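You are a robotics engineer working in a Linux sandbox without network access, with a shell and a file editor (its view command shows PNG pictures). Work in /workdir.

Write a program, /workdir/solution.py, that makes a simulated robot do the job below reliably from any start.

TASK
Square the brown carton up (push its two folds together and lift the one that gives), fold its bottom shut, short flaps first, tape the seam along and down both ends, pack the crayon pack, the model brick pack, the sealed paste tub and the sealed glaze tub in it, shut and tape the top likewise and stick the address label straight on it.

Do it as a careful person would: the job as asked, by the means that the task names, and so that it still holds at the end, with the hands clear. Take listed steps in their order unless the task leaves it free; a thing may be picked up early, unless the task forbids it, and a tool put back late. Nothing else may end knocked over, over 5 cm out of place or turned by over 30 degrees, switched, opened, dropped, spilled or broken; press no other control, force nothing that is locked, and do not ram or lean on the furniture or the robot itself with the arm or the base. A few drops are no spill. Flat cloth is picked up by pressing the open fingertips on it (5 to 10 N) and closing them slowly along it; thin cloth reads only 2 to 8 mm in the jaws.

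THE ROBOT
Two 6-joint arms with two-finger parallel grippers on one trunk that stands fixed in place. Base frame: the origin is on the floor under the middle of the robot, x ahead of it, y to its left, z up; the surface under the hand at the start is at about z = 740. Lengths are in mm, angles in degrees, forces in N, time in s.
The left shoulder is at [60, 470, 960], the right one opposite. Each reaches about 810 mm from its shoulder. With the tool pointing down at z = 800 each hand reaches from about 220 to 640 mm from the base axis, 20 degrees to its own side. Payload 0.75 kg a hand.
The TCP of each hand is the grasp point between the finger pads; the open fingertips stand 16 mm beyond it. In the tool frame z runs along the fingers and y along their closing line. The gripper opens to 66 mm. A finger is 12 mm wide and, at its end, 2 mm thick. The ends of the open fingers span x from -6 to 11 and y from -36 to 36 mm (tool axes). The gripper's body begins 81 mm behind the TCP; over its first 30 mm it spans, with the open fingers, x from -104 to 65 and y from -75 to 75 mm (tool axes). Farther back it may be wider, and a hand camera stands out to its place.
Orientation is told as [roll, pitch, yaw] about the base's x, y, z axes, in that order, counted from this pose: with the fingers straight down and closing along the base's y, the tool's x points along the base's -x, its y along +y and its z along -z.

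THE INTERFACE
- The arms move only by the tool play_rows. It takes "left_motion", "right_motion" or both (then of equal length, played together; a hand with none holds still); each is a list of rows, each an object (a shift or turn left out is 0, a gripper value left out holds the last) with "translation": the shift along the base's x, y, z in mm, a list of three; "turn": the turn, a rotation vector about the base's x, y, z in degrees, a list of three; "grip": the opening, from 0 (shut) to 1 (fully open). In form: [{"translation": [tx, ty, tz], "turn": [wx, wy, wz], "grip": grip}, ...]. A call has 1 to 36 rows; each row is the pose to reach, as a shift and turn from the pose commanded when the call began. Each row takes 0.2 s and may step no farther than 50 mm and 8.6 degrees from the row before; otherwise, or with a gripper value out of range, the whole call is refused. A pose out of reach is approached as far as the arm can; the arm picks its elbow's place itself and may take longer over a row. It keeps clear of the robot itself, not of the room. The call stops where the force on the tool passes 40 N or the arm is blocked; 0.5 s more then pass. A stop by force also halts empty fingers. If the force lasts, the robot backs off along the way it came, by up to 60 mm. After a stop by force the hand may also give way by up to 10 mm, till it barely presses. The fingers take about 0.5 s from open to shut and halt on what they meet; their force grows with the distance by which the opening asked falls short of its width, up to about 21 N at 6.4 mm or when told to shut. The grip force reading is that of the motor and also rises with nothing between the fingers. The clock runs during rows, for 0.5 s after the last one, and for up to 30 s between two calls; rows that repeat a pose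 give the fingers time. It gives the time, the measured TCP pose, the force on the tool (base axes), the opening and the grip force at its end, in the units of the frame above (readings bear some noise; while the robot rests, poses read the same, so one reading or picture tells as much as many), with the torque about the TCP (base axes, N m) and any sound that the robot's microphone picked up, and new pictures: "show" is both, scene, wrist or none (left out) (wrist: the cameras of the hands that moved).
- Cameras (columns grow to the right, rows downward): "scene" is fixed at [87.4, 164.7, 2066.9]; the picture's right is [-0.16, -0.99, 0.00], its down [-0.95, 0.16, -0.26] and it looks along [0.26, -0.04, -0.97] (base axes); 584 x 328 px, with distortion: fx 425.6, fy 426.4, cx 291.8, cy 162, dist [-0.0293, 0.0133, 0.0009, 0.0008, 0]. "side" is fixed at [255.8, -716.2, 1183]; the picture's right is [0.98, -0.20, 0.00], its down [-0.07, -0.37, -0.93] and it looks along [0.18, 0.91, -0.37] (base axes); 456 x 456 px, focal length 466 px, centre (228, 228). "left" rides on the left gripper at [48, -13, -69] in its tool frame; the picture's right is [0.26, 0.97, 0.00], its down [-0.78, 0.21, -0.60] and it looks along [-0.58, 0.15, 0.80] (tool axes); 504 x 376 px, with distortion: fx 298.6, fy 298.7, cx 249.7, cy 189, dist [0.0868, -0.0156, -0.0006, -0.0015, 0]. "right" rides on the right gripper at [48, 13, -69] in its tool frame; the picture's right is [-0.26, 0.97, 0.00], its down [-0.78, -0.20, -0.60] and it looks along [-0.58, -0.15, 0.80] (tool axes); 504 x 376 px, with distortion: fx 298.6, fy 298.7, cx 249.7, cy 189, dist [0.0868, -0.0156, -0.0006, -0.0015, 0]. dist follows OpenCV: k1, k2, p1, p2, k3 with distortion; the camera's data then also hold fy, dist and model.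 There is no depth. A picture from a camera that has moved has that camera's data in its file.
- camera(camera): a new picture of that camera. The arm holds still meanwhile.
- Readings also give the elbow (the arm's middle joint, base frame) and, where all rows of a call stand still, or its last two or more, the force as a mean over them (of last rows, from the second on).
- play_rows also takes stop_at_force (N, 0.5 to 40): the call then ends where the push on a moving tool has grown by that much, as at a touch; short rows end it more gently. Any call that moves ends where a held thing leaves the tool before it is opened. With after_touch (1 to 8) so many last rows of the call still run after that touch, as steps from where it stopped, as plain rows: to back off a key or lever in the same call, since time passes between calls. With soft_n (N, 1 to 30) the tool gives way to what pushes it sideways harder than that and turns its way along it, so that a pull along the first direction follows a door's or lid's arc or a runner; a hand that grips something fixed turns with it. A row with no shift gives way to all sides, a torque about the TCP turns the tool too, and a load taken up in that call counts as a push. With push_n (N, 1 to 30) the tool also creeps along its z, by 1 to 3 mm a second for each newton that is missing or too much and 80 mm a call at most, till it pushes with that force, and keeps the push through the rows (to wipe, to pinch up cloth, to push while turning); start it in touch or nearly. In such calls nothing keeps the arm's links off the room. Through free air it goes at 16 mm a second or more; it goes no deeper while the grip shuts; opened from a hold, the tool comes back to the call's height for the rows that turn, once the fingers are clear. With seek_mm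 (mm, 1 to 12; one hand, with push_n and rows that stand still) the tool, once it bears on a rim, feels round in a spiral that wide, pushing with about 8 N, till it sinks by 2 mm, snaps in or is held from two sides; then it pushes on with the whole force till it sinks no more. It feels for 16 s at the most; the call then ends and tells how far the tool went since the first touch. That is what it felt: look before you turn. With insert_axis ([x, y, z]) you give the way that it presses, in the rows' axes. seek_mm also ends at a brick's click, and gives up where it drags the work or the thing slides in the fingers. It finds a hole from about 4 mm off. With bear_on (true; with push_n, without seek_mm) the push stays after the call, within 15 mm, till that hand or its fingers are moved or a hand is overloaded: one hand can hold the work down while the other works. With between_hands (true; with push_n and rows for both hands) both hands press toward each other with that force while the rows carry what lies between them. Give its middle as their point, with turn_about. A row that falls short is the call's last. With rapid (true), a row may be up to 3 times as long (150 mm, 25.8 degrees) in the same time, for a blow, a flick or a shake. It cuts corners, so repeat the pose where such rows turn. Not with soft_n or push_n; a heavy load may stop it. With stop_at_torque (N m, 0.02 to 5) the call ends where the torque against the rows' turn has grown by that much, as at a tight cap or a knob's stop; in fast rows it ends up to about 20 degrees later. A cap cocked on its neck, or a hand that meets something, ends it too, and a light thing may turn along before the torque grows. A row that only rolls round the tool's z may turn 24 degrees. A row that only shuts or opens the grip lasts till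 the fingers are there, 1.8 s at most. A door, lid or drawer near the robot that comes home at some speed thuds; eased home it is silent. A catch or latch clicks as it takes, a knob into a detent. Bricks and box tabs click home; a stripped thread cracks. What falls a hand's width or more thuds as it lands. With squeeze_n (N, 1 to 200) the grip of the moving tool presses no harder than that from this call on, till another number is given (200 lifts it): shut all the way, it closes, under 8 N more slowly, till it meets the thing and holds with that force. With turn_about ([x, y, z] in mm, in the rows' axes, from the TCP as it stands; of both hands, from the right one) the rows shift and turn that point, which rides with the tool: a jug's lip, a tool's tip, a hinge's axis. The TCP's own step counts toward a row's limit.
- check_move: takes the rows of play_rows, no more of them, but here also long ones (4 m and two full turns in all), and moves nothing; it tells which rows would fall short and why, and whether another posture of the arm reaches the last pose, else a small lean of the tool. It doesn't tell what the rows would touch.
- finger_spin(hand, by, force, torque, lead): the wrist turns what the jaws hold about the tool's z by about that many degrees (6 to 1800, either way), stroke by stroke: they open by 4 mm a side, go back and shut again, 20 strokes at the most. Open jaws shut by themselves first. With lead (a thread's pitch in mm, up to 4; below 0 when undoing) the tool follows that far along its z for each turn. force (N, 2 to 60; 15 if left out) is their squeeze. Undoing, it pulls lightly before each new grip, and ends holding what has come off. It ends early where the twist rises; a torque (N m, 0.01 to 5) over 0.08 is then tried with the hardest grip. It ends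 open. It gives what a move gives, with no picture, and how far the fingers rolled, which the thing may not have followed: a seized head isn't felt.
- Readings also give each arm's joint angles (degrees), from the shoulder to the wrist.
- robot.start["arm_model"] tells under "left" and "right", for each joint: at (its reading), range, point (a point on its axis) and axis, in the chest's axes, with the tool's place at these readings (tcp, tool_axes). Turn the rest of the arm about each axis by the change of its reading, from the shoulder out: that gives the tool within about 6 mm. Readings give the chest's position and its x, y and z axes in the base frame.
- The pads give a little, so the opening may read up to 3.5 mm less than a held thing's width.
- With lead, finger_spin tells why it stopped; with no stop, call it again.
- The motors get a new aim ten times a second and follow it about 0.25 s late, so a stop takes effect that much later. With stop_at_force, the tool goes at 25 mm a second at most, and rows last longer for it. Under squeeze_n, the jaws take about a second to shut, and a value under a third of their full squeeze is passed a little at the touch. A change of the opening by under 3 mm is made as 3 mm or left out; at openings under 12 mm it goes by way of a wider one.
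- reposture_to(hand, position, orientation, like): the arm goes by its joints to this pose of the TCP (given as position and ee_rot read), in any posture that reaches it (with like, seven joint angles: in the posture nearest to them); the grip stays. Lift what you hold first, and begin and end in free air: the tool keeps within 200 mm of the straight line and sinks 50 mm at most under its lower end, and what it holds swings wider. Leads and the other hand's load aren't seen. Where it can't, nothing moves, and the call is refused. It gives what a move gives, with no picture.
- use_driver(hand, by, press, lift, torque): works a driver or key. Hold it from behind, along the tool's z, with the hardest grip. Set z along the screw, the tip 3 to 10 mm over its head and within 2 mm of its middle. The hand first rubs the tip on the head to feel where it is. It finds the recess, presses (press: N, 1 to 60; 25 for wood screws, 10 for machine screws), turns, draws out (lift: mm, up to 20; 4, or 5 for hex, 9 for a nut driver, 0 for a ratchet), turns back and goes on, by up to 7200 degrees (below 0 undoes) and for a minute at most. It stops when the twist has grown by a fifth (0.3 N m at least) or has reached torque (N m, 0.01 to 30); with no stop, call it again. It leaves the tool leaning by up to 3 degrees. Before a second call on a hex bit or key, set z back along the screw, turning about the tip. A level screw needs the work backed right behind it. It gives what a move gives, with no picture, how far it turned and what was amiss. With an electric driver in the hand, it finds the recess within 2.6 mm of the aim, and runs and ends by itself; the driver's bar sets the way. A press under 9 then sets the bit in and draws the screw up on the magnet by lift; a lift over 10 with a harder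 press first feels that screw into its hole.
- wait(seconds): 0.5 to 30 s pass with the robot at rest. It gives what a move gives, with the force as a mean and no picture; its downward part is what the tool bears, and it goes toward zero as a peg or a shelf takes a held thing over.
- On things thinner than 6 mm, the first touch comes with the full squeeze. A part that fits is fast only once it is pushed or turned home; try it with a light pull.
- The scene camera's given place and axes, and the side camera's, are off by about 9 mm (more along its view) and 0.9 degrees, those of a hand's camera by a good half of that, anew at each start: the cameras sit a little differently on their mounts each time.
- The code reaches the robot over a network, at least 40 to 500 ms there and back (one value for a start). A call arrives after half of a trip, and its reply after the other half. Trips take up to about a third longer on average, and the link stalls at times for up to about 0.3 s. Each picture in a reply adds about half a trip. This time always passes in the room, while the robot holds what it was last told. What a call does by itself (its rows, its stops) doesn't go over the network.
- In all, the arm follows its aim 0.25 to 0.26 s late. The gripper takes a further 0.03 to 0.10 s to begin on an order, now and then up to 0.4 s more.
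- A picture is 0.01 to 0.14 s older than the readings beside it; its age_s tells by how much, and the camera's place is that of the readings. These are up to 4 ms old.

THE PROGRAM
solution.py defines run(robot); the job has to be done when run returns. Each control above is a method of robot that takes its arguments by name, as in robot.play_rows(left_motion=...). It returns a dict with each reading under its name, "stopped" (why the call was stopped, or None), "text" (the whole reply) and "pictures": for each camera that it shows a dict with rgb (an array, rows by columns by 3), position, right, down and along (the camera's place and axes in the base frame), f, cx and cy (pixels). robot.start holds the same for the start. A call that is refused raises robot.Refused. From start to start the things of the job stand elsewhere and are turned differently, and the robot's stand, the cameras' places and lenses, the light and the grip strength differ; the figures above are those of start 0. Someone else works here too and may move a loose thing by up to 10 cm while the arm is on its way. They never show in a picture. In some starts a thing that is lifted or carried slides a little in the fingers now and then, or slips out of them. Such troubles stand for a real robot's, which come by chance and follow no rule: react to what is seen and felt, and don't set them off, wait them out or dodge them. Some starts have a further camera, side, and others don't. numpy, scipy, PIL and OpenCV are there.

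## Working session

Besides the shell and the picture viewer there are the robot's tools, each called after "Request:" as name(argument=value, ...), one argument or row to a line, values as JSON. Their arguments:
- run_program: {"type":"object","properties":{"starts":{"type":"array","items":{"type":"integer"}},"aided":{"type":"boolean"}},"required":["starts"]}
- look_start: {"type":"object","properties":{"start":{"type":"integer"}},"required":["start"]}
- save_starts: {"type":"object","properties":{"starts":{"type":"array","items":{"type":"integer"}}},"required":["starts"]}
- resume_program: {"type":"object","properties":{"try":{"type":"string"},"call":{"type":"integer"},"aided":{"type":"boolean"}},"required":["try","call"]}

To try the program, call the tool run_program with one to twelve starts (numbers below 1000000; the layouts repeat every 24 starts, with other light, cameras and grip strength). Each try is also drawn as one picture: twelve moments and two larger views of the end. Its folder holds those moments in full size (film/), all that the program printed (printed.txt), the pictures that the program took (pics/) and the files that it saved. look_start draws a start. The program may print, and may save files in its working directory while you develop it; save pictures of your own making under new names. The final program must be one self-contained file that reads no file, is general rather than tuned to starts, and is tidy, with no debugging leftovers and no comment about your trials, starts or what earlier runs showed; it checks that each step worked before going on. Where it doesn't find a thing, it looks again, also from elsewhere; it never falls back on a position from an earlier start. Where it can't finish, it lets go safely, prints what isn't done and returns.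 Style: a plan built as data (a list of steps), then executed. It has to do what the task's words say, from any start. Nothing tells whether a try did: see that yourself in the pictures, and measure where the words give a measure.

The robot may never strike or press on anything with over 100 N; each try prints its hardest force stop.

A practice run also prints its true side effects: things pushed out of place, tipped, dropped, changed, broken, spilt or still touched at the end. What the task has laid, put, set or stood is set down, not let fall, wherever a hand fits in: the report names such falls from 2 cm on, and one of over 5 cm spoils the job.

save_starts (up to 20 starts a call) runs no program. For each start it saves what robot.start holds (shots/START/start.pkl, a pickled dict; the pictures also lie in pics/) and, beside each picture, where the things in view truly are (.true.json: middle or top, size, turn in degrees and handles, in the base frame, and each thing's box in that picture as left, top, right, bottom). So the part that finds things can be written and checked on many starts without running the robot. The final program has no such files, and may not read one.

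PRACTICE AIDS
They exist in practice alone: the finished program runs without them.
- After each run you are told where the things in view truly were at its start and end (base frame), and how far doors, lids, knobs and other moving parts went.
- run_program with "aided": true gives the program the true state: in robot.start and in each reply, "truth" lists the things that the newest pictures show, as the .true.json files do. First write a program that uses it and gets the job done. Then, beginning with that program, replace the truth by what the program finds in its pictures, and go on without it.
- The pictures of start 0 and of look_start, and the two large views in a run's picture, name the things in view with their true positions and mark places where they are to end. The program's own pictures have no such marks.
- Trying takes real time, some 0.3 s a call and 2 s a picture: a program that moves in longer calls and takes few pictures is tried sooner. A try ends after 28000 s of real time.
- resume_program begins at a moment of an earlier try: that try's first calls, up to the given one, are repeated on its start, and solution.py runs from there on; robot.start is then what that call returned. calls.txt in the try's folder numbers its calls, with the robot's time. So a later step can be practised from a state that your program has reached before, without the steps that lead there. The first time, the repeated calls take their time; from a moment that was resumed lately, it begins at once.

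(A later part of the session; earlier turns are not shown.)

```bash
cd /workdir; sed -n 305,338p src/job.py; cat src/plan.py src/things.py
```

```text
                self.do(self.carton.pose, short_moves(max(0, angles.min() - 10)))
                self.carton.set(SHORT, 68)
            else:
                self.do(self.carton.pose, crease_moves())
                self.carton.set(SHORT, 93)
            self.see_carton(WALLS)
        raise Failed('the short flaps do not stay down')

    def fold_long_flaps(self):
        """It ends with the left hand holding both down."""
        carton = self.carton
        far, near = carton.angles(LONG) - 2
        self.do(carton.pose, each(long_moves(near), long_moves(far)))
        carton.set(WALLS, 90)
        self.perform(carton.pose, seam_moves()[0])
        if self.see_carton(LONG, (6, 6, 3)).angles(LONG).min() < 82:
            raise Failed('the long flaps do not stay down')
        self.carton.set(LONG, 90)
        if self.work_margin() < -1:
            raise Failed('the carton has moved out of good reach')

    def gun_path(self, gun, grip):
        """From where the hand is on the lying gun till that is lifted, as far as the wrist can follow."""
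        return [pose for pose in tipping(gun, grip) if all(-173 < self.R.ik(pose + z * Z, WRIST_UP)[3] < -90 for z in (0, 100))]

    def fetch_gun(self):
        R = self.R
        path = self.gun_path(self.find('tape gun'), GUN_GRIP)

        def hand(height):
            return Pose((self.places['tape gun'] @ GUN_GRIP).p + height * Z, path[0].R)

        self.go(R, R.ik(hand(75), WRIST_UP), 56)
        self.settle(R)
from job import *

# ---------------------------------------------------------------- the plan

# A stage is tried again from its first step, unless the job's named attribute tells that it is done after all.
Stage = namedtuple('Stage', 'what steps unless needed', defaults=('', True))


def shut_and_tape(end):
    return [Stage(f'fold the short {end} flaps', [('stand_long_flaps',), ('bring_to_work',), ('stand_long_flaps',), ('fold_short_flaps',)]),
            Stage(f'shut and tape the {end}', [('bring_to_work',), ('fold_long_flaps',), ('fetch_gun',), ('tape',), ('put_back', 'tape gun'),
                                               ('check_tape',)], unless='sealed'),
            Stage('leave the tape gun in its place', [('tidy_gun',)], needed=False)]


PLAN = [Stage('get ready', [('calibrate',), ('survey',)]),
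        Stage('square the carton up', [('line_up',), ('open_up',), ('square_up',)]),
        *shut_and_tape('bottom'),
        Stage('turn the carton over', [('turn_over',), ('spread_long_flaps',)]),
        *[Stage(f'pack the {name}', [('pack', name)]) for name in ITEMS],
        *shut_and_tape('top'),
        Stage('stick the label on', [('peel_label',), ('stick_label',)]),
        Stage('get the label straight', [('check_label',)], needed=False),
        Stage('clear the hands', [('park',)])]
TRIES = 4


def attempt(job, steps):
    """Works through some steps, and tells whether all of them succeeded."""
    for name, *arguments in steps:
        try:
            job.step(name, *arguments)
        except (Failed, job.robot.Refused) as trouble:
            print(f'{name}: {trouble}')
            return False
    return True


def achieve(job, stage):
    return attempt(job, stage.steps) or any(
        attempt(job, [('recover',)]) and (getattr(job, stage.unless, False) or attempt(job, stage.steps)) for _ in range(TRIES))


def carry_out(job, plan):
    undone = []
    for stage in plan:
        if any(earlier.needed for earlier in undone):
            undone.append(stage)
        elif not achieve(job, stage):
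            undone.append(stage)
            any(attempt(job, [('clear_hands',)]) for _ in range(TRIES))
    print('Not done: ' + '; '.join(stage.what for stage in undone) if undone else 'The carton is packed, taped and labelled.')


def run(robot):
    carry_out(Job(robot), PLAN)
from sight import *

# ---------------------------------------------------------------- the rigid things, as convex parts of one tint each

CELL = 3.0
GRID = np.stack(np.meshgrid(np.arange(120, 860, CELL), np.arange(-680, 620, CELL), [0], indexing='ij'), -1)[:, :, 0]


def cuboid(size, middle=(0, 0, 0)):
    return CORNERS * size + middle


def drum(radius, low, high, middle=(0, 0)):
    return np.vstack([ring(radius, z, middle) for z in (low, high)])


class Body:
    def __init__(self, level, period, bulk, *parts, prints=()):
        """level: its origin's usual height; period: the turn after which it looks the same; bulk: blocks that fill it."""
        self.level, self.period, self.bulk, self.parts, self.prints = level, period, bulk, parts, prints
        self.size, self.middle = bulk[0].size, np.mean([points.mean(0) for _, points in parts], 0)

    def blocks(self, pose):
        return [Block(pose @ block.pose, block.size) for block in self.bulk]

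    def spot(self, view, near=None, within=1e4, rest=None):
        """The pose at which its colours match the picture best, and how well, up to 1."""
        rest = rest or Pose([0, 0, self.level])
        patches = [(tint, rest(points)) for tint, points in self.parts + self.prints]
        half = int(max(np.linalg.norm(points[:, :2], axis=1).max() for _, points in patches) / CELL) + 6
        seen = {}
        for tint, points in patches:
            grid = GRID + [0, 0, points[:, 2].max()]
            shown, pixels = view.shows(grid), view.project(grid)
            seen[tint] = np.float32(np.dstack([np.where(shown, view.sample(view.tinted(tint, slack), pixels), .3) for slack in (0, 1, 2)]))
        allowed = True if near is None else np.linalg.norm(GRID[..., :2] - near[:2], axis=2) < within
        found = []
        for yaw in np.arange(0, self.period, 8):
            plan = np.zeros((2 * half + 1,) * 2, np.uint8)
            for tint, points in patches:
                corners = np.int32(np.rint((points @ rz(yaw).T)[:, 1::-1] / CELL * 16 + half * 16))
                cv2.fillConvexPoly(plan, cv2.convexHull(corners), list(seen).index(tint) + 1, shift=4)
            score = 1
            for k, level in enumerate(seen.values()):
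                own = np.float32(plan == k + 1)
                beside = cv2.dilate(own, np.ones((11, 11))) - cv2.dilate(own, np.ones((3, 3)))
                match = cv2.filter2D(level, -1, own / own.sum() - beside / beside.sum(), borderType=cv2.BORDER_CONSTANT)
                score *= match.max(2, initial=0) ** (1 / len(seen))
            score = score * allowed
            found.append((score.max(), score.argmax(), yaw))
        score, cell, yaw = max(found)
        return Pose(GRID.reshape(-1, 3)[cell], rz(yaw)) @ rest, score

    def fit(self, views, pose, spread, move=nudged, screens=()):
        """The pose at which its outlines lie on the pictures' edges, and the fit."""
        x = np.zeros(len(spread))
        for search in (True, False):
            now = move(pose, x)
            pieces = [(view.edges(tint), now.inv()(outline(view, now(points)))) for view in views for tint, points in self.parts]
            lines = np.vstack([piece for _, piece in pieces])
            owner = np.repeat(range(len(pieces)), [len(piece) for _, piece in pieces])
            sights = [(edges, owner == k) for k, (edges, _) in enumerate(pieces)]
            fit = Fit(sights, lambda x: (move(pose, x)(lines), list(screens)), spread, search, x)
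            x = fit.x
        return move(pose, x), fit


def pack(tint, size, label):
    top = size[2] / 2 * Z
    return Body(TRAY + top[2], 180, [Block(Pose(), size)], (tint, cuboid(size)), (tint, cuboid([*size[:2], 0], top)),
                prints=(('white', cuboid([*label, 0], top)),))


def tub(tint, width, height):
    return Body(TRAY + height / 2, 1, [Block(Pose(), [width, width, height])], (tint, drum(width / 2, height / 2 - 9, height / 2)))


TRAY, ROLL = TABLE + 8, (-105.5, 60.5)
GUN_BULK = [Block(Pose([-229, 33.5, -6]), [130, 22, 46]), Block(Pose([-30, 12, 0]), [84, 52, 58]), Block(Pose([-130, 30, -26]), [110, 70, 6])]
GUN_BULK += [Block(Pose([*ROLL, 0], rz(a)), [104, 42, 58]) for a in (0, 45, 90, 135)]
ITEMS = {'crayon pack': pack('red', [100, 46, 20], [76, 28]), 'model brick pack': pack('yellow', [72, 46, 34], [54, 28]),
         'paste tub': tub('blue', 52, 40), 'glaze tub': tub('green', 42, 38)}
THINGS = {**ITEMS,
          'tape gun': Body(TABLE + 29, 360, GUN_BULK, ('orange', drum(53.5, -24, 24, ROLL)), ('red', ring(37, 24, ROLL)),
                           ('red', cuboid([130, 21, 34], [-229, 33.5, 0]))),
          'label': Body(TABLE + 75, 360, [Block(Pose([26, 0, -37.5]), [118, 120, 75]), Block(Pose(), [114, 76, 2])],
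                        ('black', cuboid([110, 120, 70], [30, 0, -36])), ('white', cuboid([114, 76, 0])))}
STUCK_LABEL = Body(0, 180, [Block(Pose(), [114, 76, 0])], ('white', cuboid([114, 76, 0])))
GUN_HEAD = Body(0, 360, GUN_BULK, ('orange', drum(53.5, -24, 24, ROLL)), ('orange', drum(12.3, -24, 24)))


def hanging_label(droop):
    """The border of the label's printed face, in the axes of the hand that pinches its end."""
    slopes = np.radians(droop * np.linspace(0, 1, 6) ** .6)
    middle = np.cumsum([(2.8, 0, -1)] + [(0, -19 * np.sin(a), 19 * np.cos(a)) for a in slopes], 0)
    return border(np.vstack([middle - 38 * X, middle[::-1] + 38 * X]))
```

```bash
cd /workdir; cat src/find.py src/eyes.py
```

```text
from eyes import *

# ---------------------------------------------------------------- finding the things

SEARCH = [A([x, y, TABLE]) for y in (-380, 280, -50) for x in (400, 620)] + [A([450, y, TABLE]) for y in (-560, 480)]


def best_fit(pairs):
    return max(pairs, key=lambda pair: pair[1].found - .3 * pair[1].shown)


class Finder(Eyes):
    def nearer(self, place):
        return min(self.idle(), key=lambda arm: np.linalg.norm(arm.shoulder - place) + 100 * arm.side)

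    def know(self, name, pose):
        self.places[name], self.things[name] = pose, THINGS[name].blocks(pose)

    def glimpse(self, name):
        """Rough poses of a thing: where it was, where the scene camera sees it, and what the hands find."""
        if name in self.places:
            yield self.places[name]
        self.park()
        for spot in [None] + SEARCH:
            view = self.overview() if spot is None else self.look(self.nearer(spot), spot, rise=75, distance=420, margin=60)
            pose, score = THINGS[name].spot(view)
            if score > .35:
                yield pose

    def find(self, name):
        """Its pose, from two close pictures that agree."""
        body = THINGS[name]
        for pose in self.glimpse(name):
            views = []
            for rise, aside in ((78, 0), (50, 25), (65, -30), (80, 0)):
                middle = pose(body.middle)
                arm = self.nearer(middle)
                view = self.look(arm, middle, bearing_of(arm.shoulder - middle) + aside, rise, 220 + body.size[0])
                seen, score = body.spot(view, pose.p, 170)
                if score < .38:
                    break
                seen, fit = body.fit([view], seen, [5, 5, 4])
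                if fit.share < .35:
                    continue
                views = views + [view] if np.linalg.norm(seen.p - pose.p) < 14 else [view]
                pose = seen
                self.know(name, pose)
                if len(views) == 2:
                    if name in ITEMS and body.fit(views, pose, [5, 5, 3, 6])[0].p[2] < body.level - 5:
                        pose = pose + (TABLE - TRAY) * Z
                    self.know(name, body.fit(views, pose, [4, 4, 2])[0])
                    return self.places[name]
        raise Failed(f'the {name} is not to be found')

    def confirm(self, name, arm):
        """A last picture from just short of a thing: its pose as this hand sees it."""
        pose, fit = THINGS[name].fit([self.view(arm)], self.places[name], [3, 3, 2])
        if fit.share < .3 or fit.found < 12 or pose.apart(self.places[name])[0] > 8:
            raise Failed(f'the {name} is no longer where it was')
        return pose

    def survey(self):
        """Learns where the things stand that the arms have to keep clear of."""
        self.park()
        view = self.overview()
        for name, body in THINGS.items():
            pose, score = body.spot(view)
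            if score > .45 and name != 'tape gun':
                self.know(name, body.fit([view], pose, [4, 4, 4])[0])
            else:
                self.find(name)
        frame = Pose([0, 0, TABLE], self.places['crayon pack'].R)
        corners = frame.inv()(np.vstack([self.things[name][0].corners for name in ITEMS]))[:, :2]
        self.things['tray'] = [Block(frame @ Pose([*(corners.max(0) + corners.min(0)) / 2, 4]), [*np.ptp(corners, axis=0) + 22, 8])]
        self.things.pop('all on the table', None)
        self.push_leaflet_back()

    def push_leaflet_back(self):
        """The leaflet stands behind all the things."""
        points, leaflet = np.vstack([block.rim() for blocks in self.things.values() for block in blocks] + [self.carton.corners]), ROOM['leaflet']
        while leaflet.distance(points) < 10:
            leaflet = Block(leaflet.pose + 5 * X, leaflet.size)
        self.room['leaflet'] = leaflet

    def fit_carton(self, views, guess, spread, opening=0.0, flaps=(), give=0.0):
        """spread: how far its pose may be off; opening and give: how far its opening and the named upper flaps may be."""
        def carton(x):
            pose, x = nudged(guess.pose, x[:len(spread)]), x[len(spread):]
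            turned = {**guess.flaps, **{(wall, 'top'): guess.flaps[wall, 'top'] + a for wall, a in zip(flaps, x[1:])}}
            return Carton(pose, guess.opening, turned).opened(guess.opening + x[0])

        fit = Fit([(view.edges('card'), True) for view in views], lambda x: carton(x).shape(guess), [*spread, opening + .01] + [give] * len(flaps))
        return carton(fit.x), fit

    def scan_flap(self, views, carton, wall):
        """The angle of an upper flap, of all that it can have, at which the carton's edges show best."""
        def worth(angle):
            trial = carton.at(carton.pose)
            trial.set([wall], angle)
            found, shown = support([(view.edges('card'), True) for view in views], *trial.shape(), 2)
            return found - .35 * shown - abs(angle - expected) * .05

        expected = carton.flaps[wall, 'top']
        return max([expected, *np.arange(-98, 91 if wall in LONG else 100, 4.)], key=worth)

    def carton_views(self, aside):
        middle = self.carton.hull.pose.p
        views = [self.look(arm, middle, bearing_of(arm.shoulder - middle) + aside * arm.side, 52, 410) for arm in self.idle()]
        return views + [self.view(arm) for arm in self.arms if arm.force.any() and not arm.holds] + [self.overview()]

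    def other_guesses(self):
        """Where else, and how much more or less open, the carton may be."""
        carton = self.carton
        openings = (2, 15, 30, 45, 60) if carton.opening < 70 else carton.opening + A([0, 18, -18]) * (not self.taped)
        shifts = [NONE, *ring(45, 0, count=6), *ring(90, 0, count=10)]
        return [carton.at(carton.pose + shift).opened(opening) for opening in set(openings) for shift in shifts]

    def see_carton(self, flaps=(), spread=(10, 10, 4), opening=2.0):
        """Brings what is known of the carton up to date, the angles of the named upper flaps included."""
        def refined(carton):
            carton, _ = self.fit_carton(views, carton, spread, opening, flaps, 5)
            for wall in flaps:
                carton.set([wall], self.scan_flap(views, carton, wall))
            return self.fit_carton(views, carton, A(spread) / 3, opening / 2, flaps, 3)

        flaps = () if self.taped else flaps
        for aside in (0, 30, -25):
            views = self.carton_views(aside)
            carton, fit = refined(self.carton)
            if fit.share < (.42 if self.taped else .52):
                rough = best_fit(self.fit_carton(views, guess, [22, 22, 12], 4) for guess in self.other_guesses())
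                carton, fit = best_fit([(carton, fit), refined(rough[0])])
            if self.judge(carton, fit):
                moved, self.carton = self.carton.pose.apart(carton.pose)[0], carton
                if moved < 50:
                    return carton
        raise Failed('the carton does not show as expected')

    def see_fallen_carton(self):
        """It has left the hands in the air, and may have come to rest on another side."""
        views = self.carton_views(0)
        guesses = [guess.resting(roll) for guess in self.other_guesses() for roll in (0, 90, -90)]
        carton = best_fit(self.fit_carton(views, guess, [22, 22, 12], 4) for guess in guesses)[0]
        self.carton = carton if self.taped or carton.pose.R[2, 1:].sum() > 0 else carton.turned_over()

    def judge(self, carton, fit):
        return fit.share > (.4 if self.taped is False else .27) and fit.found > 120

    def gun_grip(self, guess):
        """The right hand's pose on the gun: it may have drooped about the closing line and slid along the pads."""
        def grip(x):
            return tip_at(guess([2.8, 0, 16]) + x[[1, 3, 2]], ry(droop + x[0]) @ rx(x[4]) @ guess.R)

        view, hand, found = self.view(self.L), self.R.pose, []
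        view.pose = view.pose @ self.camera_error(view, [1, 1, 1, .6, .6, .4])
        for droop in (0, -8, 8, -16, -24, -32, -40):
            _, fit = GUN_HEAD.fit([view], None, [4, 4, 2.5, 1, 1], lambda _, x: hand @ grip(x).inv())
            found.append((grip(fit.x), fit))
            if fit.share > .6:
                break
        return best_fit(found)

    def tape_cover(self, view, stations):
        """For each station, a frame on the carton's skin with y across the seam: how much redder or shinier the seam is, or None where it doesn't show."""
        across, light = np.r_[-8, 0, 8, -62, -52, 52, 62], cv2.GaussianBlur(np.log(view.rgb + 6.), (0, 0), 1)
        for station in stations:
            points = station(across[:, None] * Y)
            shown, (red, blue) = view.shows(points), (view.sample(light[..., k], view.project(points)) for k in (0, 2))
            plain = shown[:3].all() and shown[3:].any() and unit(view.pose.p - station.p) @ station.R[:, 2] > .25
            yield np.max([values[:3] - np.median(values[3:][shown[3:]]) for values in (red - blue, red)], 0).min() if plain else None

    def label_slip(self, view):
        """How the label has shifted and turned in the left hand's fingers, in that tool's axes."""
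        def slip(x):
            return Pose([x[0], 0, x[1]], ry(x[2]))

        hand = self.L.pose
        fit = Fit([(view.edges('white'), True)], lambda x: ((hand @ slip(x))(hanging_label(25 + x[3])), []), [4, 4, 4, 10])
        return slip(fit.x), fit

    def see_in_carton(self, name):
        """The pose of a thing in the carton's frame, or None if it isn't there."""
        carton, body = self.carton, THINGS[name]
        rest = Pose([0, 0, carton.pose([0, 0, FLOOR + body.size[2] / 2])[2]])
        for rise in (88, 72):
            view = self.look(self.L, carton.pose.p, rise=rise, distance=300)
            pose, score = body.spot(view, carton.pose.p, 115, rest)
            pose = carton.pose.inv() @ body.fit([view], pose, [4, 4, 4], screens=carton.blocks().values())[0]
            if score > .3 and (np.abs(pose.p[:2]) < [95, 60]).all():
                return pose
        return None
from moves import *

# ---------------------------------------------------------------- getting about, looking, and learning the arms' errors

ARM_SPREAD = A([1, 1, 1, 3, 3, 3, 6, 6, 6, .4, .4])
MOUNT_SPREAD = A([.6, .5, .6, .25, .25, .25])
ROOM = {'table': Block(Pose([600, 0, TABLE - 100]), [1600, 2000, 200]),
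        'bench': Block(Pose([-120, 0, 735]), [600, 2000, 200]),
        'trunk': Block(Pose([-200, 0, 1000]), [440, 600, 800]),
        'leaflet': Block(Pose([790, -75, 850], ry(36)), [150, 750, 380]),
        'wall': Block(Pose([400, 722, 1200]), [1600, 200, 1200]),
        'left corner': Block(Pose([950, 620, 900]), [300, 260, 400]),
        'right side': Block(Pose([600, -740, TABLE]), [800, 400, 110])}


def flat_carton(x, y, yaw):
    return Carton(Pose([x, y, TABLE + 5.9], rz(yaw) @ np.column_stack([Y, Z, X])), 2.0)


def offset_of(pose, other):
    """The nudge that takes other to pose."""
    shift, twist = pose.p - other.p, turn_of(pose.R @ other.R.T)
    return A([shift[0], shift[1], twist[2], shift[2], twist[0], twist[1]])


def follow(arm, path, near, closely):
    track = [arm.ik(path[0], near)]
    for a, b in zip(path, path[1:]):
        count = int(max(A(a.apart(b)) / [15, 4])) + 1 if closely else 1
        for k in range(count):
            track.append(arm.ik(a.toward(b, (k + 1) / count) if closely else b, track[-1]))
    return A(track)


def postures(arm, path, closely=True):
    """The joint angles along a path, for each way of bending the wrist that can follow it."""
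    try:
        q = arm.ik(path[0])
        tracks = [follow(arm, path, near, closely) for near in (q, A([*q[:3], wrap(q[3] + 180), -q[4], wrap(q[5] + 180)]))]
    except Unreachable:
        return []
    return [t for t in tracks if min(map(room, t)) > 1 and np.abs(np.diff(t, axis=0)).max(initial=0) < (40 if closely else 100)]


def gaze(arm, at, bearing, rise, distance, roll=0):
    """The hand's pose that shows a place clear of the fingers, from that bearing and angle of rise."""
    ray = -rz(bearing) @ ry(-rise) @ X
    camera = axes(ray, rz(bearing) @ ry(-rise) @ Z) @ rz(roll) @ rx(-10)
    return Pose(at - ray * distance, camera) @ arm.mount.inv()


class Eyes(Rig):
    def __init__(self, robot):
        super().__init__(robot)
        self.things = {'all on the table': [Block(Pose([600, 0, TABLE]), [800, 1200, 160])]}
        self.room, self.places = dict(ROOM), {}
        self.carton, self.taped = None, False
        self.scene_error = Pose()

    def other(self, arm):
        return self.L if arm is self.R else self.R

    def idle(self):
        return [arm for arm in self.arms if not arm.holds and not arm.force.any()]

    def obstacles(self, without=None):
        return list(self.room.values()) + [block for name, blocks in self.things.items() if name != without for block in blocks]

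    def space(self, arm, gap=None, extra=()):
        other = self.other(arm)
        blocks = self.obstacles() + list(extra) + list(self.carton.blocks().values() if self.carton and arm.holds != 'carton' else [])
        return Space(arm, blocks, balls(other, other.goal, other.gap), gap)

    def travel(self, arm, path, gap=None, extra=()):
        """Through free air to the first pose of a path, in a posture that can follow the rest."""
        tracks = postures(arm, path if isinstance(path, list) else [path])
        if not tracks:
            raise Unreachable(f'the {arm.name} arm cannot reach')
        best = max(tracks, key=lambda t: min(20, *map(room, t)) - np.abs(t[0] - arm.goal).sum() / 100)
        self.go(arm, best[0], gap, extra)

    def go(self, arm, q, gap=None, extra=()):
        other = self.other(arm)
        if self.space(arm, gap).distances(q)[-1] < 12 and other in self.idle():
            self.park(other)
        way = self.space(arm, gap, extra).route(arm.goal, q)
        if gap is not None and abs(gap - arm.gap) > 1.5:
            self.grip({arm: gap})
        for via in way:
            self.swing({arm: via})
        self.sync(arm, q)

    def park(self, *arms):
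        for arm in arms or self.idle():
            place = tip_at([290, -430 * arm.side, 1030], tilt(0, 10))
            if arm.target.apart(place)[0] > 60:
                self.travel(arm, place)

    def look(self, arm, at, bearing=None, rise=60, distance=330, margin=35, extra=()):
        """A picture of a place from the reachable spot nearest to the one asked for."""
        bearing = bearing_of(arm.shoulder - at) if bearing is None else bearing
        space = self.space(arm, None if arm.holds else 66, extra)
        changes = np.random.default_rng(2).normal(size=(900, 4)) * np.linspace(0, 1, 900)[:, None] ** .7
        for change in sorted(changes, key=np.linalg.norm):
            b, r, d, roll = A([bearing, rise, distance, 0]) + change * [25, 12, 45, 50]
            found = [t[0] for t in postures(arm, [gaze(arm, at, b, min(r, 100), d, roll)]) if room(t[0]) > 8 and abs(t[0, 4]) > 8]
            found = [q for q in found if space.clearance(q) > margin]
            if found:
                self.go(arm, min(found, key=lambda q: np.abs(q - arm.goal).sum()), None if arm.holds else 66, extra)
                return self.view(arm)
        raise Unreachable(f'no place for the {arm.name} hand to look from')

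    def picture(self, camera):
        reply = self.robot.camera(camera=camera)
        if 'left_position' in reply:
            self.read(reply)
        return reply['pictures'][camera]

    def view(self, arm):
        other, picture = self.other(arm), self.picture(arm.name)
        view = View(picture, arm.pose @ arm.mount)
        for side in (-1, 1):
            view.hide_hull(arm.pose(finger_corners(arm.gap, side)))
        view.hide_balls(*balls(other, other.q, other.gap, load=False))
        return view

    def overview(self):
        picture = self.picture('scene')
        view = View(picture, Pose(picture['position'], np.column_stack([picture[k] for k in ('right', 'down', 'along')])) @ self.scene_error)
        for arm in self.arms:
            view.hide_balls(*balls(arm, arm.q, arm.gap, load=False))
        return view

    def spot_flat_carton(self, view):
        """Where a card-coloured rectangle of its size fits best on the table."""
        grid = np.stack(np.meshgrid(np.arange(80, 900, 5.), np.arange(-600, 500, 5.), [TABLE + 12], indexing='ij'), -1)[:, :, 0]
        level = ((view.sample(view.tinted('card'), view.project(grid)) * 2. - 1) * view.shows(grid)).astype(np.float32)
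        found = []
        for yaw in range(-60, 61, 4):
            within = (np.abs(np.stack(np.meshgrid(*[np.arange(-260, 261, 5.)] * 2, indexing='ij'), -1) @ rz(yaw)[:2, :2]) - [126, 184]).max(-1)
            score = cv2.filter2D(level, -1, np.float32(2 * (within < 0) - 1.) * (within < 20), borderType=cv2.BORDER_CONSTANT)
            found.append((score.max(), *grid.reshape(-1, 3)[score.argmax(), :2], yaw))
        score, *place = max(found)
        return flat_carton(*place) if score > 1800 else None

    def find_flat_carton(self):
        looks = [self.overview] + [lambda arm=arm, y=y: self.look(arm, A([430, y, TABLE]), rise=75, distance=480, margin=70)
                                   for arm, y in ((self.R, -100), (self.L, 50), (self.R, -250))]
        for look in looks:
            carton = self.spot_flat_carton(look())
            if carton:
                return carton
        raise Failed('the flat carton is not in sight')

    def telling_postures(self, arm, carton, count):
        """Postures to see the carton from, chosen so that together they tell most about the joints' errors."""
        space, chance, choices = self.space(arm, 66), np.random.default_rng(3), []
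        for _ in range(3000):
            pose = gaze(arm, carton.pose.p, *chance.uniform([-180, 42, 330, -180], [180, 90, 450, 180]))
            for q in (t[0] for t in postures(arm, [pose])):
                if len(choices) < 70 and room(q) > 14 and abs(q[4]) > 15 and space.clearance(q) > 75:
                    held = pose.inv() @ carton.pose
                    rates = A([offset_of(arm.fk(q, arm.error + e) @ held, carton.pose) for e in np.diag(ARM_SPREAD * .01)]) * 100
                    choices.append((q, rates / [.6, .6, .15, .6, .2, .2]))
        known, chosen = np.eye(11), []
        for _ in range(min(count, len(choices))):
            q, rates = choices.pop(int(np.argmax([np.linalg.slogdet(known + r @ r.T)[1] for _, r in choices])))
            known += rates @ rates.T
            chosen.append(q)
        order = [arm.goal]
        while chosen:
            order.append(chosen.pop(int(np.argmin([np.abs(q - order[-1]).sum() for q in chosen]))))
        return order[1:]

    def calibrate(self):
        """Learns each arm's joint and base errors from pictures of the flat carton."""
        for arm in self.arms:
            self.sync(arm, arm.q)
        self.park()
        self.grip({arm: 66 for arm in self.arms})
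        carton, sightings, mounts = self.find_flat_carton(), [], {}
        for arm in (self.R, self.L):
            seen = []
            for q in self.telling_postures(arm, carton, 9):
                self.go(arm, q)
                picture = self.picture(arm.name)
                seen.append((arm.q, picture, *find_mount(picture, arm.mount, arm.gap)))
            good = [mount.p for _, _, mount, share in seen if share > .6]
            if len(good) < 3:
                raise Failed('the fingers do not show clearly')
            mounts[arm] = arm.mount = Pose(np.median(good, 0), arm.mount.R)
            self.park(arm)
            for q, picture, _, _ in seen:
                tool = arm.fk(q)
                view = View(picture, tool @ arm.mount)
                for side in (-1, 1):
                    view.hide_hull(tool(finger_corners(66, side)))
                fits = [Fit([(view.edges('card'), True)], lambda x: carton.at(nudged(carton.pose, x)).shape(), A([26, 26, 5, 12, 3, 3]) * k) for k in (1, .4, 1.8)]
                fit = max(fits, key=lambda f: f.found - .4 * f.shown)
                if fit.share > .6 and fit.found > 90:
                    doubt = 9 * np.linalg.inv(fit.sureness + np.diag(fit.spread ** -2)) + np.diag([.35, .35, .06, .35, .06, .06]) ** 2
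                    sightings.append((arm, q, view.pose.inv() @ nudged(carton.pose, fit.x), np.linalg.cholesky(np.linalg.inv(doubt))))
        self.carton = self.adjust(carton, sightings, mounts)
        self.scene_error = self.camera_error(self.overview(), [7, 7, 12, .8, .8, .8])

    def camera_error(self, view, spread):
        """How the camera has to be shifted and turned for the carton to show where it is known to be."""
        def carton(x):
            return self.carton.at(view.pose @ Pose(x[:3], turn(x[3:])).inv() @ view.pose.inv() @ self.carton.pose)

        fit = Fit([(view.edges('card'), True)], lambda x: carton(x).shape(), spread)
        return Pose(fit.x[:3], turn(fit.x[3:])) if fit.share > .4 else Pose()

    def adjust(self, carton, sightings, mounts):
        """Sets the errors at which all sightings agree on one place of the carton, and gives the carton there."""
        share = {self.L: slice(3, 20), self.R: slice(20, 37)}
        spread = np.r_[100, 100, 30, ARM_SPREAD, MOUNT_SPREAD, ARM_SPREAD, MOUNT_SPREAD]

        def mount(arm, x):
            e = x[share[arm]]
            return Pose(mounts[arm].p + e[11:14], turn(e[14:]) @ mounts[arm].R)

        def misfits(x):
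            lying = nudged(carton.pose, x[:3])
            return A([offset_of(arm.fk(q, x[share[arm]][:11]) @ mount(arm, x) @ seen, lying) @ weight for arm, q, seen, weight in sightings])

        while min(sum(s[0] is arm for s in sightings) for arm in self.arms) >= 6:
            x = least_squares(lambda x: np.r_[misfits(x).ravel(), x / spread], np.zeros(37), x_scale=spread).x
            misfit = np.sqrt((misfits(x) ** 2).mean(1))
            self.note('calibration misfits', misfit)
            if misfit.max() < 2.2:
                for arm in self.arms:
                    arm.error, arm.mount = x[share[arm]][:11], mount(arm, x)
                return carton.at(nudged(carton.pose, x[:3]))
            del sightings[misfit.argmax()]
        raise Failed('the pictures of the flat carton do not agree')
```

```bash
cd /workdir; cat src/arm.py src/world.py; cat dev/dry.py dev/sol.sh dev/dryall.sh
```

```text
import re
from collections import namedtuple
from functools import lru_cache

import cv2
import numpy as np
from scipy.optimize import least_squares
from scipy.spatial.transform import Rotation

A = np.array
X, Y, Z = np.eye(3)
DOWN = np.diag([-1.0, 1.0, -1.0])
TABLE = 740.0


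def unit(v):
    v = np.asarray(v, float)
    return v / np.linalg.norm(v)


def rx(a):
    c, s = np.cos(np.radians(a)), np.sin(np.radians(a))
    return A([[1.0, 0, 0], [0, c, -s], [0, s, c]])


def ry(a):
    c, s = np.cos(np.radians(a)), np.sin(np.radians(a))
    return A([[c, 0, s], [0, 1.0, 0], [-s, 0, c]])


def rz(a):
    c, s = np.cos(np.radians(a)), np.sin(np.radians(a))
    return A([[c, -s, 0], [s, c, 0], [0, 0, 1.0]])


def turn(w):
    return cv2.Rodrigues(np.radians(np.asarray(w, float)))[0]


def turn_of(R):
    return np.degrees(Rotation.from_matrix(R).as_rotvec())


def wrap(a, period=360.0):
    return (a + period / 2) % period - period / 2


class Pose:
    """A place (mm) and three axes (the columns of R)."""

    def __init__(self, p=(0, 0, 0), R=None):
        self.p = np.asarray(p, float)
        self.R = np.eye(3) if R is None else R

    def __matmul__(self, other):
        return Pose(self.p + self.R @ other.p, self.R @ other.R)

    def __call__(self, points):
        return self.p + np.asarray(points, float) @ self.R.T

    def __add__(self, shift):
        return Pose(self.p + np.asarray(shift, float), self.R)

    def inv(self):
        return Pose(-self.R.T @ self.p, self.R.T)

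    def toward(self, other, share):
        return Pose(self.p + (other.p - self.p) * share, turn(turn_of(other.R @ self.R.T) * share) @ self.R)

    def apart(self, other):
        return np.linalg.norm(other.p - self.p), np.linalg.norm(turn_of(other.R @ self.R.T))


def axes(z, y):
    """Tool axes with the fingers along z and the closing line as near to y as may be."""
    z = unit(z)
    y = unit(np.asarray(y, float) - z * (z @ y))
    return np.column_stack([np.cross(y, z), y, z])


def tilt(bearing, angle, roll=0):
    """Tool axes with the fingers tipped from straight down toward a bearing."""
    return rz(bearing) @ ry(-angle) @ DOWN @ rz(roll)


def tip_at(place, R, x=2.8, y=0.0):
    """The pose that brings a point at the fingers' ends to this place."""
    return Pose(A(place, float) - R @ A([x, y, 16]), R)


def bearing_of(v):
    return np.degrees(np.arctan2(v[1], v[0]))


class Failed(Exception):
    pass


class Unreachable(Failed):
    pass


class Stopped(Failed):
    pass


LIMITS = A([[-175, 175], [-104, 70], [8, 178], [-175, 175], [-105, 126], [-175, 175]], float)
UPPER, FORE, HAND = np.hypot(60, 300), 300.0, 199.7
GIVE = A([.69, .16, .15, .7, .5, 6.0])
FRICTION, LOAD_FRICTION = A([.1, .2, .33, .22, .22, 0]), A([0, .6, 0, 0, 0, 0])


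class Arm:
    def __init__(self, name):
        self.name = name
        self.side = 1.0 if name == 'right' else -1.0
        self.shoulder = A([60, -470 * self.side, 960.0])
        self.error = np.zeros(11)
        along = unit([-.5765, -.152 * self.side, .8028])
        self.mount = Pose([48.1, 12.8 * self.side, -69.7], axes(along, np.cross(along, [-.2556 * self.side, .9668, 0])))
        self.q = self.goal = self.aim = None
        self.trim, self.lead, self.drift = np.zeros((3, 6))
        self.gap = 66.0
        self.force = np.zeros(3)
        self.take(None)

    def take(self, name, carried=(), load=None, point=(2.8, 0, 16)):
        """What the hand holds: its balls, its mass and the middle of that, and the point that it presses with (tool axes)."""
        self.holds, self.carried, self.load, self.point = name, A(carried, float).reshape(-1, 4), load, A(point, float)

    def chain(self, q):
        g = self.side
        upper = rz(g * q[0]) @ ry(q[1])
        fore = upper @ ry(q[2])
        elbow = self.shoulder + upper @ A([60, 0, 300.0])
        wrist = elbow + fore[:, 2] * FORE
        rolled = fore @ rz(g * q[3])
        R = rolled @ ry(q[4]) @ rz(g * q[5])
        joints = [g * Z, upper[:, 1], upper[:, 1], g * fore[:, 2], rolled[:, 1], g * R[:, 2]]
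        return Pose(wrist + R[:, 2] * HAND, R), elbow, wrist, joints

    def solve(self, pose, near):
        w = pose.p - pose.R[:, 2] * HAND - self.shoulder
        d = np.linalg.norm(w)
        if not 60 < d < UPPER + FORE - .01:
            raise Unreachable(self.name)
        swing = np.degrees(np.arctan2(w[1], w[0]))
        lean = np.degrees(np.arctan2(np.hypot(w[0], w[1]), w[2]))
        lift = lean - np.degrees(np.arccos((UPPER ** 2 + d * d - FORE ** 2) / (2 * UPPER * d)) + np.arctan2(60, 300))
        fore = lean + np.degrees(np.arccos((FORE ** 2 + d * d - UPPER ** 2) / (2 * FORE * d)))
        M = (rz(swing) @ ry(fore)).T @ pose.R
        bend = np.degrees(np.arccos(np.clip(M[2, 2], -1, 1)))
        roll, spin = np.degrees(np.arctan2([M[1, 2], M[2, 1]], [M[0, 2], -M[2, 0]])) * self.side
        both = [A([swing * self.side, lift, fore - lift, wrap(roll + k), s * bend, wrap(spin + k)])
                for s, k in ((1, 0), (-1, 180))]
        return min(both, key=lambda q: np.abs(q - near)[3:].sum())

    def base(self, error):
        R = turn([error[9], error[10], 0])
        return Pose(self.shoulder - R @ self.shoulder + error[6:9], R)

    def fk(self, q, error=None):
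        error = self.error if error is None else error
        return self.base(error) @ self.chain(q + error[:6])[0]

    def ik(self, pose, near=None):
        near = A([0, 0, 0, 0, 60.0, 0]) if near is None else near
        return self.solve(self.base(self.error).inv() @ pose, near + self.error[:6]) - self.error[:6]

    def sag(self, q, force=np.zeros(3)):
        """How far the joints give under the arm's weight, its load and a force that it exerts."""
        tool, elbow, wrist, joints = self.chain(q)
        loads = [(-7.8 * Z, self.shoulder * .35 + elbow * .65, 1), (-7.4 * Z, elbow * .45 + wrist * .55, 2),
                 (-6.9 * Z, tool([-15, 0, -130]), 5), (-force, tool(self.point), 5)]
        if self.load:
            loads.append((-9.81 * self.load[0] * Z, tool(self.load[1]), 5))
        pivots = A([self.shoulder, self.shoulder, elbow, wrist, wrist, wrist])
        torque = sum((np.cross(at - pivots, f) * joints).sum(1) * (np.arange(6) <= last) for f, at, last in loads)
        return GIVE * torque / 1000

    def motor_aim(self, q, force, drift=0.0):
        """What to command so that the joints get to q, drifting that way (-1 to 1) against their friction."""
        sag = self.sag(q, force)
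        return self.chain(q - sag + (FRICTION + LOAD_FRICTION * np.abs(sag)) * drift + self.trim + self.lead)[0]

    def make_up(self, firm):
        """The shoulder's swing gives way most to a load; a firm arm is aimed off by what it misses."""
        most = .9 * abs(self.sag(self.goal, self.force)[0]) * firm
        self.lead[0] = np.clip(self.lead[0] + self.goal[0] - self.q[0], -most, most)

    @property
    def pose(self):
        return self.fk(self.q)

    @property
    def target(self):
        return self.fk(self.goal)


def room(q):
    return np.minimum(q - LIMITS[:, 0], LIMITS[:, 1] - q).min()


class Rig:
    def __init__(self, robot):
        self.robot = robot
        self.L, self.R = Arm('left'), Arm('right')
        self.arms = (self.L, self.R)
        self.stopped, self.sounds = None, ''
        self.read(robot.start)
        for arm in self.arms:
            arm.goal = arm.q
            arm.aim = arm.chain(arm.q - arm.sag(arm.q))[0]

    def read(self, reply):
        self.reply = reply
        for arm in self.arms:
            q = np.delete(A(reply[arm.name + '_joint angles'], float), 2)
            R = Rotation.from_euler('xyz', reply[arm.name + '_ee_rot'], degrees=True).as_matrix() @ DOWN
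            try:
                fine = arm.solve(Pose(reply[arm.name + '_position'], R), q)
            except Unreachable:
                fine = q
            arm.q = fine if np.abs(fine - q).max() < .4 else q
            arm.gap = reply[arm.name + '_finger_gap']

    def sync(self, arm, q, force=None):
        """Command a pose outright, so that the shifts which follow start from a known one."""
        force = arm.force if force is None else force
        aim = arm.motor_aim(q, force) if np.abs(q - arm.q).max() < 12 else None
        arm.goal = q if aim else arm.q
        aim = aim or arm.motor_aim(arm.q, force)
        angles = Rotation.from_matrix(aim.R @ DOWN).as_euler('xyz', degrees=True)
        try:
            self.read(self.robot.reposture_to(hand=arm.name, position=aim.p.tolist(), orientation=angles.tolist(), like=np.insert(arm.goal, 2, 0).tolist()))
        except self.robot.Refused:
            if not self.stopped:
                return
        arm.aim = aim

    def rows_for(self, tracks, hold, forces):
        """Each arm's joint angles, force and motor aim, from where it is on, in steps that the robot accepts."""
        count, rows = max(len(t) for t in tracks.values()), {}
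        for arm, track in tracks.items():
            track = list(track) + [track[-1]] * (count + hold - len(track))
            given = np.vstack([arm.force, forces.get(arm, arm.force)])
            at = np.arange(1, len(track) + 1) / count
            rows[arm], drift = [(arm.goal, arm.force, arm.aim)], np.zeros(6)
            for q, force in zip(track, np.column_stack([np.interp(at, (0, 1), f) for f in given.T])):
                drift = np.clip(drift + (q - rows[arm][-1][0]) / .06, -1, 1)
                rows[arm].append((q, force, arm.motor_aim(q, force, drift)))
            arm.drift = np.where(drift == 0, arm.drift, drift)
        for i in range(count + hold, 0, -1):
            parts = int(max(max(A(r[i - 1][2].apart(r[i][2])) / [44, 7.8]) for r in rows.values())) + 1
            for r in rows.values():
                (q0, _, aim0), (q, force, aim) = r[i - 1:i + 1]
                r[i:i] = [(q0 + (q - q0) * k / parts, force, aim0.toward(aim, k / parts)) for k in range(1, parts)]
        return rows

    def send(self, aims, grips=()):
        call = {}
        for arm, poses in aims.items():
            grip = {'grip': float(np.clip(grips[arm] / 66, 0, 1))} if arm in grips else {}
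            call[arm.name + '_motion'] = [dict(translation=(aim.p - arm.aim.p).tolist(), turn=turn_of(aim.R @ arm.aim.R.T).tolist(), **grip) for aim in poses]
        self.read(self.robot.play_rows(**call))
        for arm, poses in aims.items():
            arm.aim = poses[-1]
        self.stopped = self.reply['stopped']
        self.sounds += ''.join(line for line in self.reply['text'].splitlines() if line.startswith('heard'))

    def take_up_friction(self, arm, track):
        """A loaded, stretched arm's friction would read as a blow if it all came within one call."""
        steps = np.diff([arm.goal] + list(track), axis=0)
        if arm.load and arm.goal[2] < 80 and (steps * steps[0] >= 0)[:, 1:3].all() and steps.any():
            self.send({arm: [arm.motor_aim(arm.goal, arm.force, .9 * np.clip(steps.sum(0) / .06, -1, 1))]})

    def play(self, tracks, grips=(), hold=0, forces=None, persist=4):
        """tracks: each arm's joint angles, row by row; forces: what each is to exert by the end."""
        self.sounds = ''
        for arm, track in tracks.items():
            self.take_up_friction(arm, track)
        rows = self.rows_for(tracks, hold, forces or {})
        done, count = 1, len(rows[arm])
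        while done < count:
            end = min(count, done + 34)
            for arm in rows:
                end = next((i for i in range(done + 1, end) if arm.aim.apart(rows[arm][i][2])[1] > 165), end)
            aims = {}
            for arm in rows:
                arm.goal, arm.force, last = rows[arm][end - 1]
                aims[arm] = [row[2] for row in rows[arm][done:end]] + [last, arm.motor_aim(arm.goal, arm.force)]
            self.send(aims, grips)
            if not self.stopped:
                done = end
            elif persist and self.false_alarm(rows):
                row = re.search(r'in row (\d+)', self.stopped)
                done = min(done + int(row[1]) - 1 if row else end, end - 1)
                for arm in rows:
                    arm.goal, arm.force, _ = rows[arm][done - 1]
                self.resume()
                persist -= 1
            else:
                for arm in self.arms if 'measured one' in self.stopped else rows:
                    arm.force, arm.trim, arm.lead = np.zeros(3), np.zeros(6), np.zeros(6)
                    self.sync(arm, arm.q)
                raise Stopped(self.stopped)

    def resume(self):
        """A stop drops both arms' commands; this takes them up again, the one that presses less first and without its force."""
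        for _ in range(3):
            for arm in sorted(self.arms, key=lambda arm: -arm.force[2]):
                self.sync(arm, arm.goal, arm.force * (arm.force[2] < -5))
            if not self.reply['stopped']:
                break

    def false_alarm(self, arms):
        """A flap that slides along the fingers counts as a thing lost, and a stretched arm's friction reads as a great force."""
        if 'left the tool' in self.stopped:
            return not any(arm.holds and arm.gap < 1 for arm in arms)
        return 'force on the tool' in self.stopped and any(arm.name in self.stopped and arm.q[2] < 85 for arm in arms)

    def tracks(self, paths, speed, spin):
        paths = {arm: list(p) if isinstance(p, (list, tuple)) else [p] for arm, p in paths.items()}
        legs = max(len(p) for p in paths.values())
        paths = {arm: [arm.target] + p + [p[-1]] * (legs - len(p)) for arm, p in paths.items()}
        tracks = {arm: [arm.goal] for arm in paths}
        for i in range(legs):
            n = max(max(d / speed, a / spin) for d, a in (p[i].apart(p[i + 1]) for p in paths.values()))
            n = max(1, int(np.ceil(n * 5)))
            for arm, p in paths.items():
                for k in range(1, n + 1):
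                    q = arm.ik(p[i].toward(p[i + 1], k / n), tracks[arm][-1])
                    if room(q) < 0 or np.abs(q - tracks[arm][-1]).max() > 40:
                        raise Unreachable(f'{arm.name} {q.round()}')
                    tracks[arm].append(q)
        return {arm: t[1:] for arm, t in tracks.items()}

    def move(self, paths, speed=100, spin=25, **options):
        self.play(self.tracks(paths, speed, spin), **options)

    def swing(self, goals, **options):
        """Straight in joint space."""
        n = 1
        for arm, q in goals.items():
            arm.trim = np.zeros(6)
            poses = [arm.fk(arm.goal + (q - arm.goal) * u) for u in np.linspace(0, 1, 11)]
            n = max(n, max(max(d / 30, a / 6) for d, a in (a.apart(b) for a, b in zip(poses, poses[1:]))) * 10)
        n = int(np.ceil(n))
        self.play({arm: [arm.goal + (q - arm.goal) * k / n for k in range(1, n + 1)] for arm, q in goals.items()}, **options)

    def settle(self, *arms, tries=2, within=1.0):
        """Backs each joint off a little and comes up again from the same side, aiming off by what it missed."""
        for _ in range(tries):
            off = [arm for arm in arms if any(A(arm.pose.apart(arm.target)) > [within, .5])]
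            if not off:
                break
            for arm in off:
                arm.trim = np.clip(arm.trim + arm.goal - arm.q, -2, 2)
            self.play({arm: [arm.goal - .2 * np.where(arm.drift < 0, -1, 1)] * 2 + [arm.goal] for arm in off}, hold=1)

    def grip(self, gaps, hold=3, **options):
        self.play({arm: [arm.goal] for arm in gaps}, grips=gaps, hold=hold, **options)
from things import *

# ---------------------------------------------------------------- keeping clear

FINGER = A([(14.5, -.5, 6, 1.6, 1.5), (11, -1.2, 6.3, 2.6, 2.3), (6, -2.3, 6.6, 4, 3.2), (0, -3.5, 7, 5.5, 4.2), (-9, -5.3, 7.5, 7.8, 5.5),
            (-20, -7.5, 8.3, 10.5, 7), (-33, -8, 9, 13, 10), (-49, -9, 9, 15, 13), (-67, -10, 10, 16, 15)])
BODY = A([(0, y, -90, 20) for y in range(-50, 51, 20)] + [(x, y, z, 7) for x in (-13, 13) for y in (-70, 70) for z in (-82, -97)]
         + [(50, y, -82, 18) for y in (-8, 8)] + [(-84, y, -116, 26) for y in (-7, 7)]
         + [(35, 0, -108, 22), (-45, 0, -112, 27), (0, 0, -125, 36), (0, 0, -160, 36), (0, 0, -200, 42)], float)
STEEPEST = .7  # the sine of the fingers' slope beyond which the tape gun may swing round between them


def finger_balls(gap):
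    return A([(x, side * (gap / 2 + y), z, r) for z, *xs, y, r in FINGER for x in xs for side in (-1, 1)])


def balls(arm, q, gap, fingers=True, load=True):
    """The arm, its hand and what that holds, as balls: middles and radii."""
    tool, elbow, wrist, joints = arm.chain(q + arm.error[:6])
    hand = np.vstack([BODY] + [finger_balls(gap)] * fingers + [arm.carried] * load)
    bend = arm.shoulder + turn(joints[1] * -11.3) @ (elbow - arm.shoulder) * .95
    links = [elbow + (wrist - elbow) * k / 6 for k in range(6)] + [bend + (arm.shoulder - bend) * k / 5 for k in range(4)]
    return arm.base(arm.error)(np.vstack([tool(hand[:, :3]), links])), np.r_[hand[:, 3], [36] * len(links)]


class Space:
    """What one arm has to keep clear of."""

    def __init__(self, arm, blocks, other=None, gap=None):
        self.arm, self.gap = arm, arm.gap if gap is None else gap
        self.middles = A([b.pose.p for b in blocks])
        self.axes = A([b.pose.R for b in blocks])
        self.halves = A([b.size / 2 for b in blocks])
        self.other = other

    def to_blocks(self, points):
        over = np.abs((points - self.middles[:, None]) @ self.axes) - self.halves[:, None]
        return np.linalg.norm(np.maximum(over, 0), axis=2) + np.minimum(over.max(2), 0)

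    def distances(self, q, fingers=True):
        points, radii = balls(self.arm, q, self.gap, fingers)
        found = (self.to_blocks(points) - radii).min(1)
        if self.arm.holds == 'tape gun':
            found = np.r_[(STEEPEST - abs(self.arm.chain(q)[0].R[2, 2])) * 200, found]
        if self.other is None:
            return found
        return np.r_[found, (np.linalg.norm(points[:, None] - self.other[0], axis=2) - self.other[1] - radii[:, None]).min()]

    def clearance(self, q, fingers=True):
        return self.distances(q, fingers).min()

    def clearance_of(self, pose, gap):
        """That of the fingers alone, at this pose of the hand."""
        fingers = finger_balls(gap)
        return (self.to_blocks(pose(fingers[:, :3])) - fingers[:, 3]).min()

    def free(self, a, b, need):
        """Whether the straight way in joint space keeps the clearance that need asks for."""
        reach = np.abs(b - a) @ [12, 12, 9, 4, 4.5, 2]
        done = 0.0
        while done < 1:
            q = a + (b - a) * done
            spare = self.clearance(q) - need(q)
            if spare < 0:
                return False
            done += max(spare, 6) / max(reach, 1)
        return True

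    def route(self, start, goal, margin=25):
        """Joint angles to pass through, found by growing a tree from either end."""
        weight = A([3, 3, 2, .7, 1, .5])
        ends = [(q, self.clearance(q) - 1.5, self.arm.fk(q).p) for q in (start, goal)]

        def need(q):
            p = self.arm.fk(q).p
            return min([margin] + [c + .12 * np.linalg.norm(p - at) for _, c, at in ends])

        if self.free(start, goal, need):
            return [goal]
        chance = np.random.default_rng(0)
        trees = [[(start, None)], [(goal, None)]]
        for i in range(1500):
            aim = np.clip(start + (goal - start) * chance.random() + chance.normal(size=6) * (15 + i / 8) * A([.6, .6, .6, 1, 1, 1]), *(LIMITS + [4, -4]).T)
            tips = []
            for tree in trees:
                near = min(tree, key=lambda node: np.linalg.norm((node[0] - aim) * weight))
                for share in (1, .4, .15):
                    q = near[0] + (aim - near[0]) * share
                    if self.free(near[0], q, need):
                        tree.append((q, near))
                        tips += tree[-1:] if share == 1 else []
                        break
            if len(tips) == 2:
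                way = branch(tips[0])[::-1] + branch(tips[1])[1:]
                short = [0]
                while short[-1] < len(way) - 1:
                    short.append(next(k for k in range(len(way) - 1, short[-1], -1) if k == short[-1] + 1 or self.free(way[short[-1]], way[k], need)))
                return [way[k] for k in short[1:]]
        raise Unreachable(f'no free way for the {self.arm.name} arm')


def branch(node):
    return [node[0]] + branch(node[1]) if node else []
"""dry run on a layout: a perfect robot, no pictures"""
import sys; sys.path.insert(0,'/workdir/dev')
from off import *
import off,plan,traceback
class Rb:
    class Refused(Exception): pass
    def wait(s,**k): pass
class Dry(Job):
    def play(s,tracks,grips=None,hold=0,forces=None,**k):
        for a,t in tracks.items():
            a.goal=a.q=t[-1]
            if forces and a in forces: a.force=forces[a]
            if grips and a in grips: a.gap=max(grips[a],s.width) if grips[a]==0 else grips[a]
        for a,t in tracks.items():
            sp=Space(a,s.obstacles(),balls(s.other(a),s.other(a).goal,s.other(a).gap)); d=sp.distances(t[-1],False); 
            if d.min()<s.worst[0]: s.worst=(d.min(),a.name[0]+str([f.lineno for f in traceback.extract_stack() if f.filename.endswith('job.py')][0]),(['tilt']*(a.holds=='tape gun')+list(ROOM)+[n for n,b in s.things.items() for _ in b]+['arm'])[d.argmin()])
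        s.calls+=1; s.sounds=''
    def sync(s,a,q,f=None): a.goal=a.q=q
    def pause(s,t): pass
    def view(s,a): pass
    def overview(s): pass
    def calibrate(s): pass
    def note(s,*a): pass
    def tape_cover(s,v,st): return [1]*len(st)
    def survey(s): s.push_leaflet_back()
    def find(s,n):
        P=s.places[n]; s.look(s.nearer(P.p),P(THINGS[n].middle),rise=50,distance=280); s.width={'tape gun':19.5,'label':0}.get(n,THINGS[n].size[1]-2); return P
    def confirm(s,n,a): return s.places[n]
    def see_carton(s,*a,**k): s.carton_views(0); s.width=0; return s.carton
    def fit_carton(s,v,g,*a):
        class F: found=g.opening; shown=0; share=1
        return g,F
    def see_in_carton(s,n): s.look(s.L,s.carton.pose.p,rise=88,distance=300); return Pose([*SPOTS[n][1:3],FLOOR+THINGS[n].size[2]/2],rz(SPOTS[n][3]))
    def check_hold(s,*a): pass
    def perform_until(s,m,d): s.perform(s.carton.pose,m[:2] if len(m)==7 else m); return len(m)==7
    def check_label(s): pass
    def label_slip(s,v):
        class F: share=1
        return Pose(),F
    def gun_grip(s,g):
        class F: share=1
        return g,F
off.Job=Dry
if __name__=='__main__':
  import job as J,traceback
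  ch=J.choose
  def choose(*a,**k):
    r=ch(*a,**k); notes.append('%s %.0f'%(r[0].round(),r[1])); return r
  J.choose=choose
  for s in map(int,sys.argv[1:]):
    b=off.job(s); b.robot=Rb(); b.calls=0; b.width=0; t0=time.time(); notes=[]
    if any(n not in b.places for n in THINGS): print(s,'incomplete'); continue
    for name,*args in [st for g in plan.PLAN for st in g.steps]:
        b.worst=(99,); 
        try: getattr(b,name)(*args)
        except Exception as e: notes.append('FAILED %s %r %s'%(name,e,['%s:%d'%(f.name,f.lineno) for f in traceback.extract_tb(e.__traceback__)[1:]])); break
        if b.worst[0]<4 and not(b.worst[2]=='table' and name in('pack','put_gun_back')): notes.append('%s:%.0f %s %s'%(name,b.worst[0],b.worst[1],b.worst[2]))
    print(s,'%.0fs %d'%(time.time()-t0,b.calls),' | '.join(dict.fromkeys(notes)),flush=True)
#!/bin/bash
# sol.sh last [state-run next]
cd /workdir; ST=None
if [ -n "$2" ]; then F=$(ls runs/$2/s$(printf %02d $3)_*.pkl | tail -1); ST="'/workdir/$F'"; echo $F; fi
cat > solution.py <<EE
import sys; sys.path.insert(0,'/workdir/dev')
from harness import *
def run(robot): drive(robot,$ST,$1,[$4],'$5'.split(),${P:-6})
EE
#!/bin/bash
cd /workdir; L=(${@:-$(seq 0 23)}); H=$(( (${#L[@]}+1)/2 ))
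OMP_NUM_THREADS=1 python3 dev/dry.py ${L[@]:0:$H} > tmp/dry_a.txt 2>&1 & OMP_NUM_THREADS=1 python3 dev/dry.py ${L[@]:$H} > tmp/dry_b.txt 2>&1; wait
cat tmp/dry_a.txt tmp/dry_b.txt | sed 's/\. /  /g; s/\.\]/]/g; s/  */ /g; s/\[ /[/g; s/ | put_back:-[0-9] r[0-9]* table//; s/ | stand_long_flaps:-3 l[0-9]* arm//; s/^\([0-9]*\) [0-9]*s [0-9]*/\1/' | cut -c1-330
```

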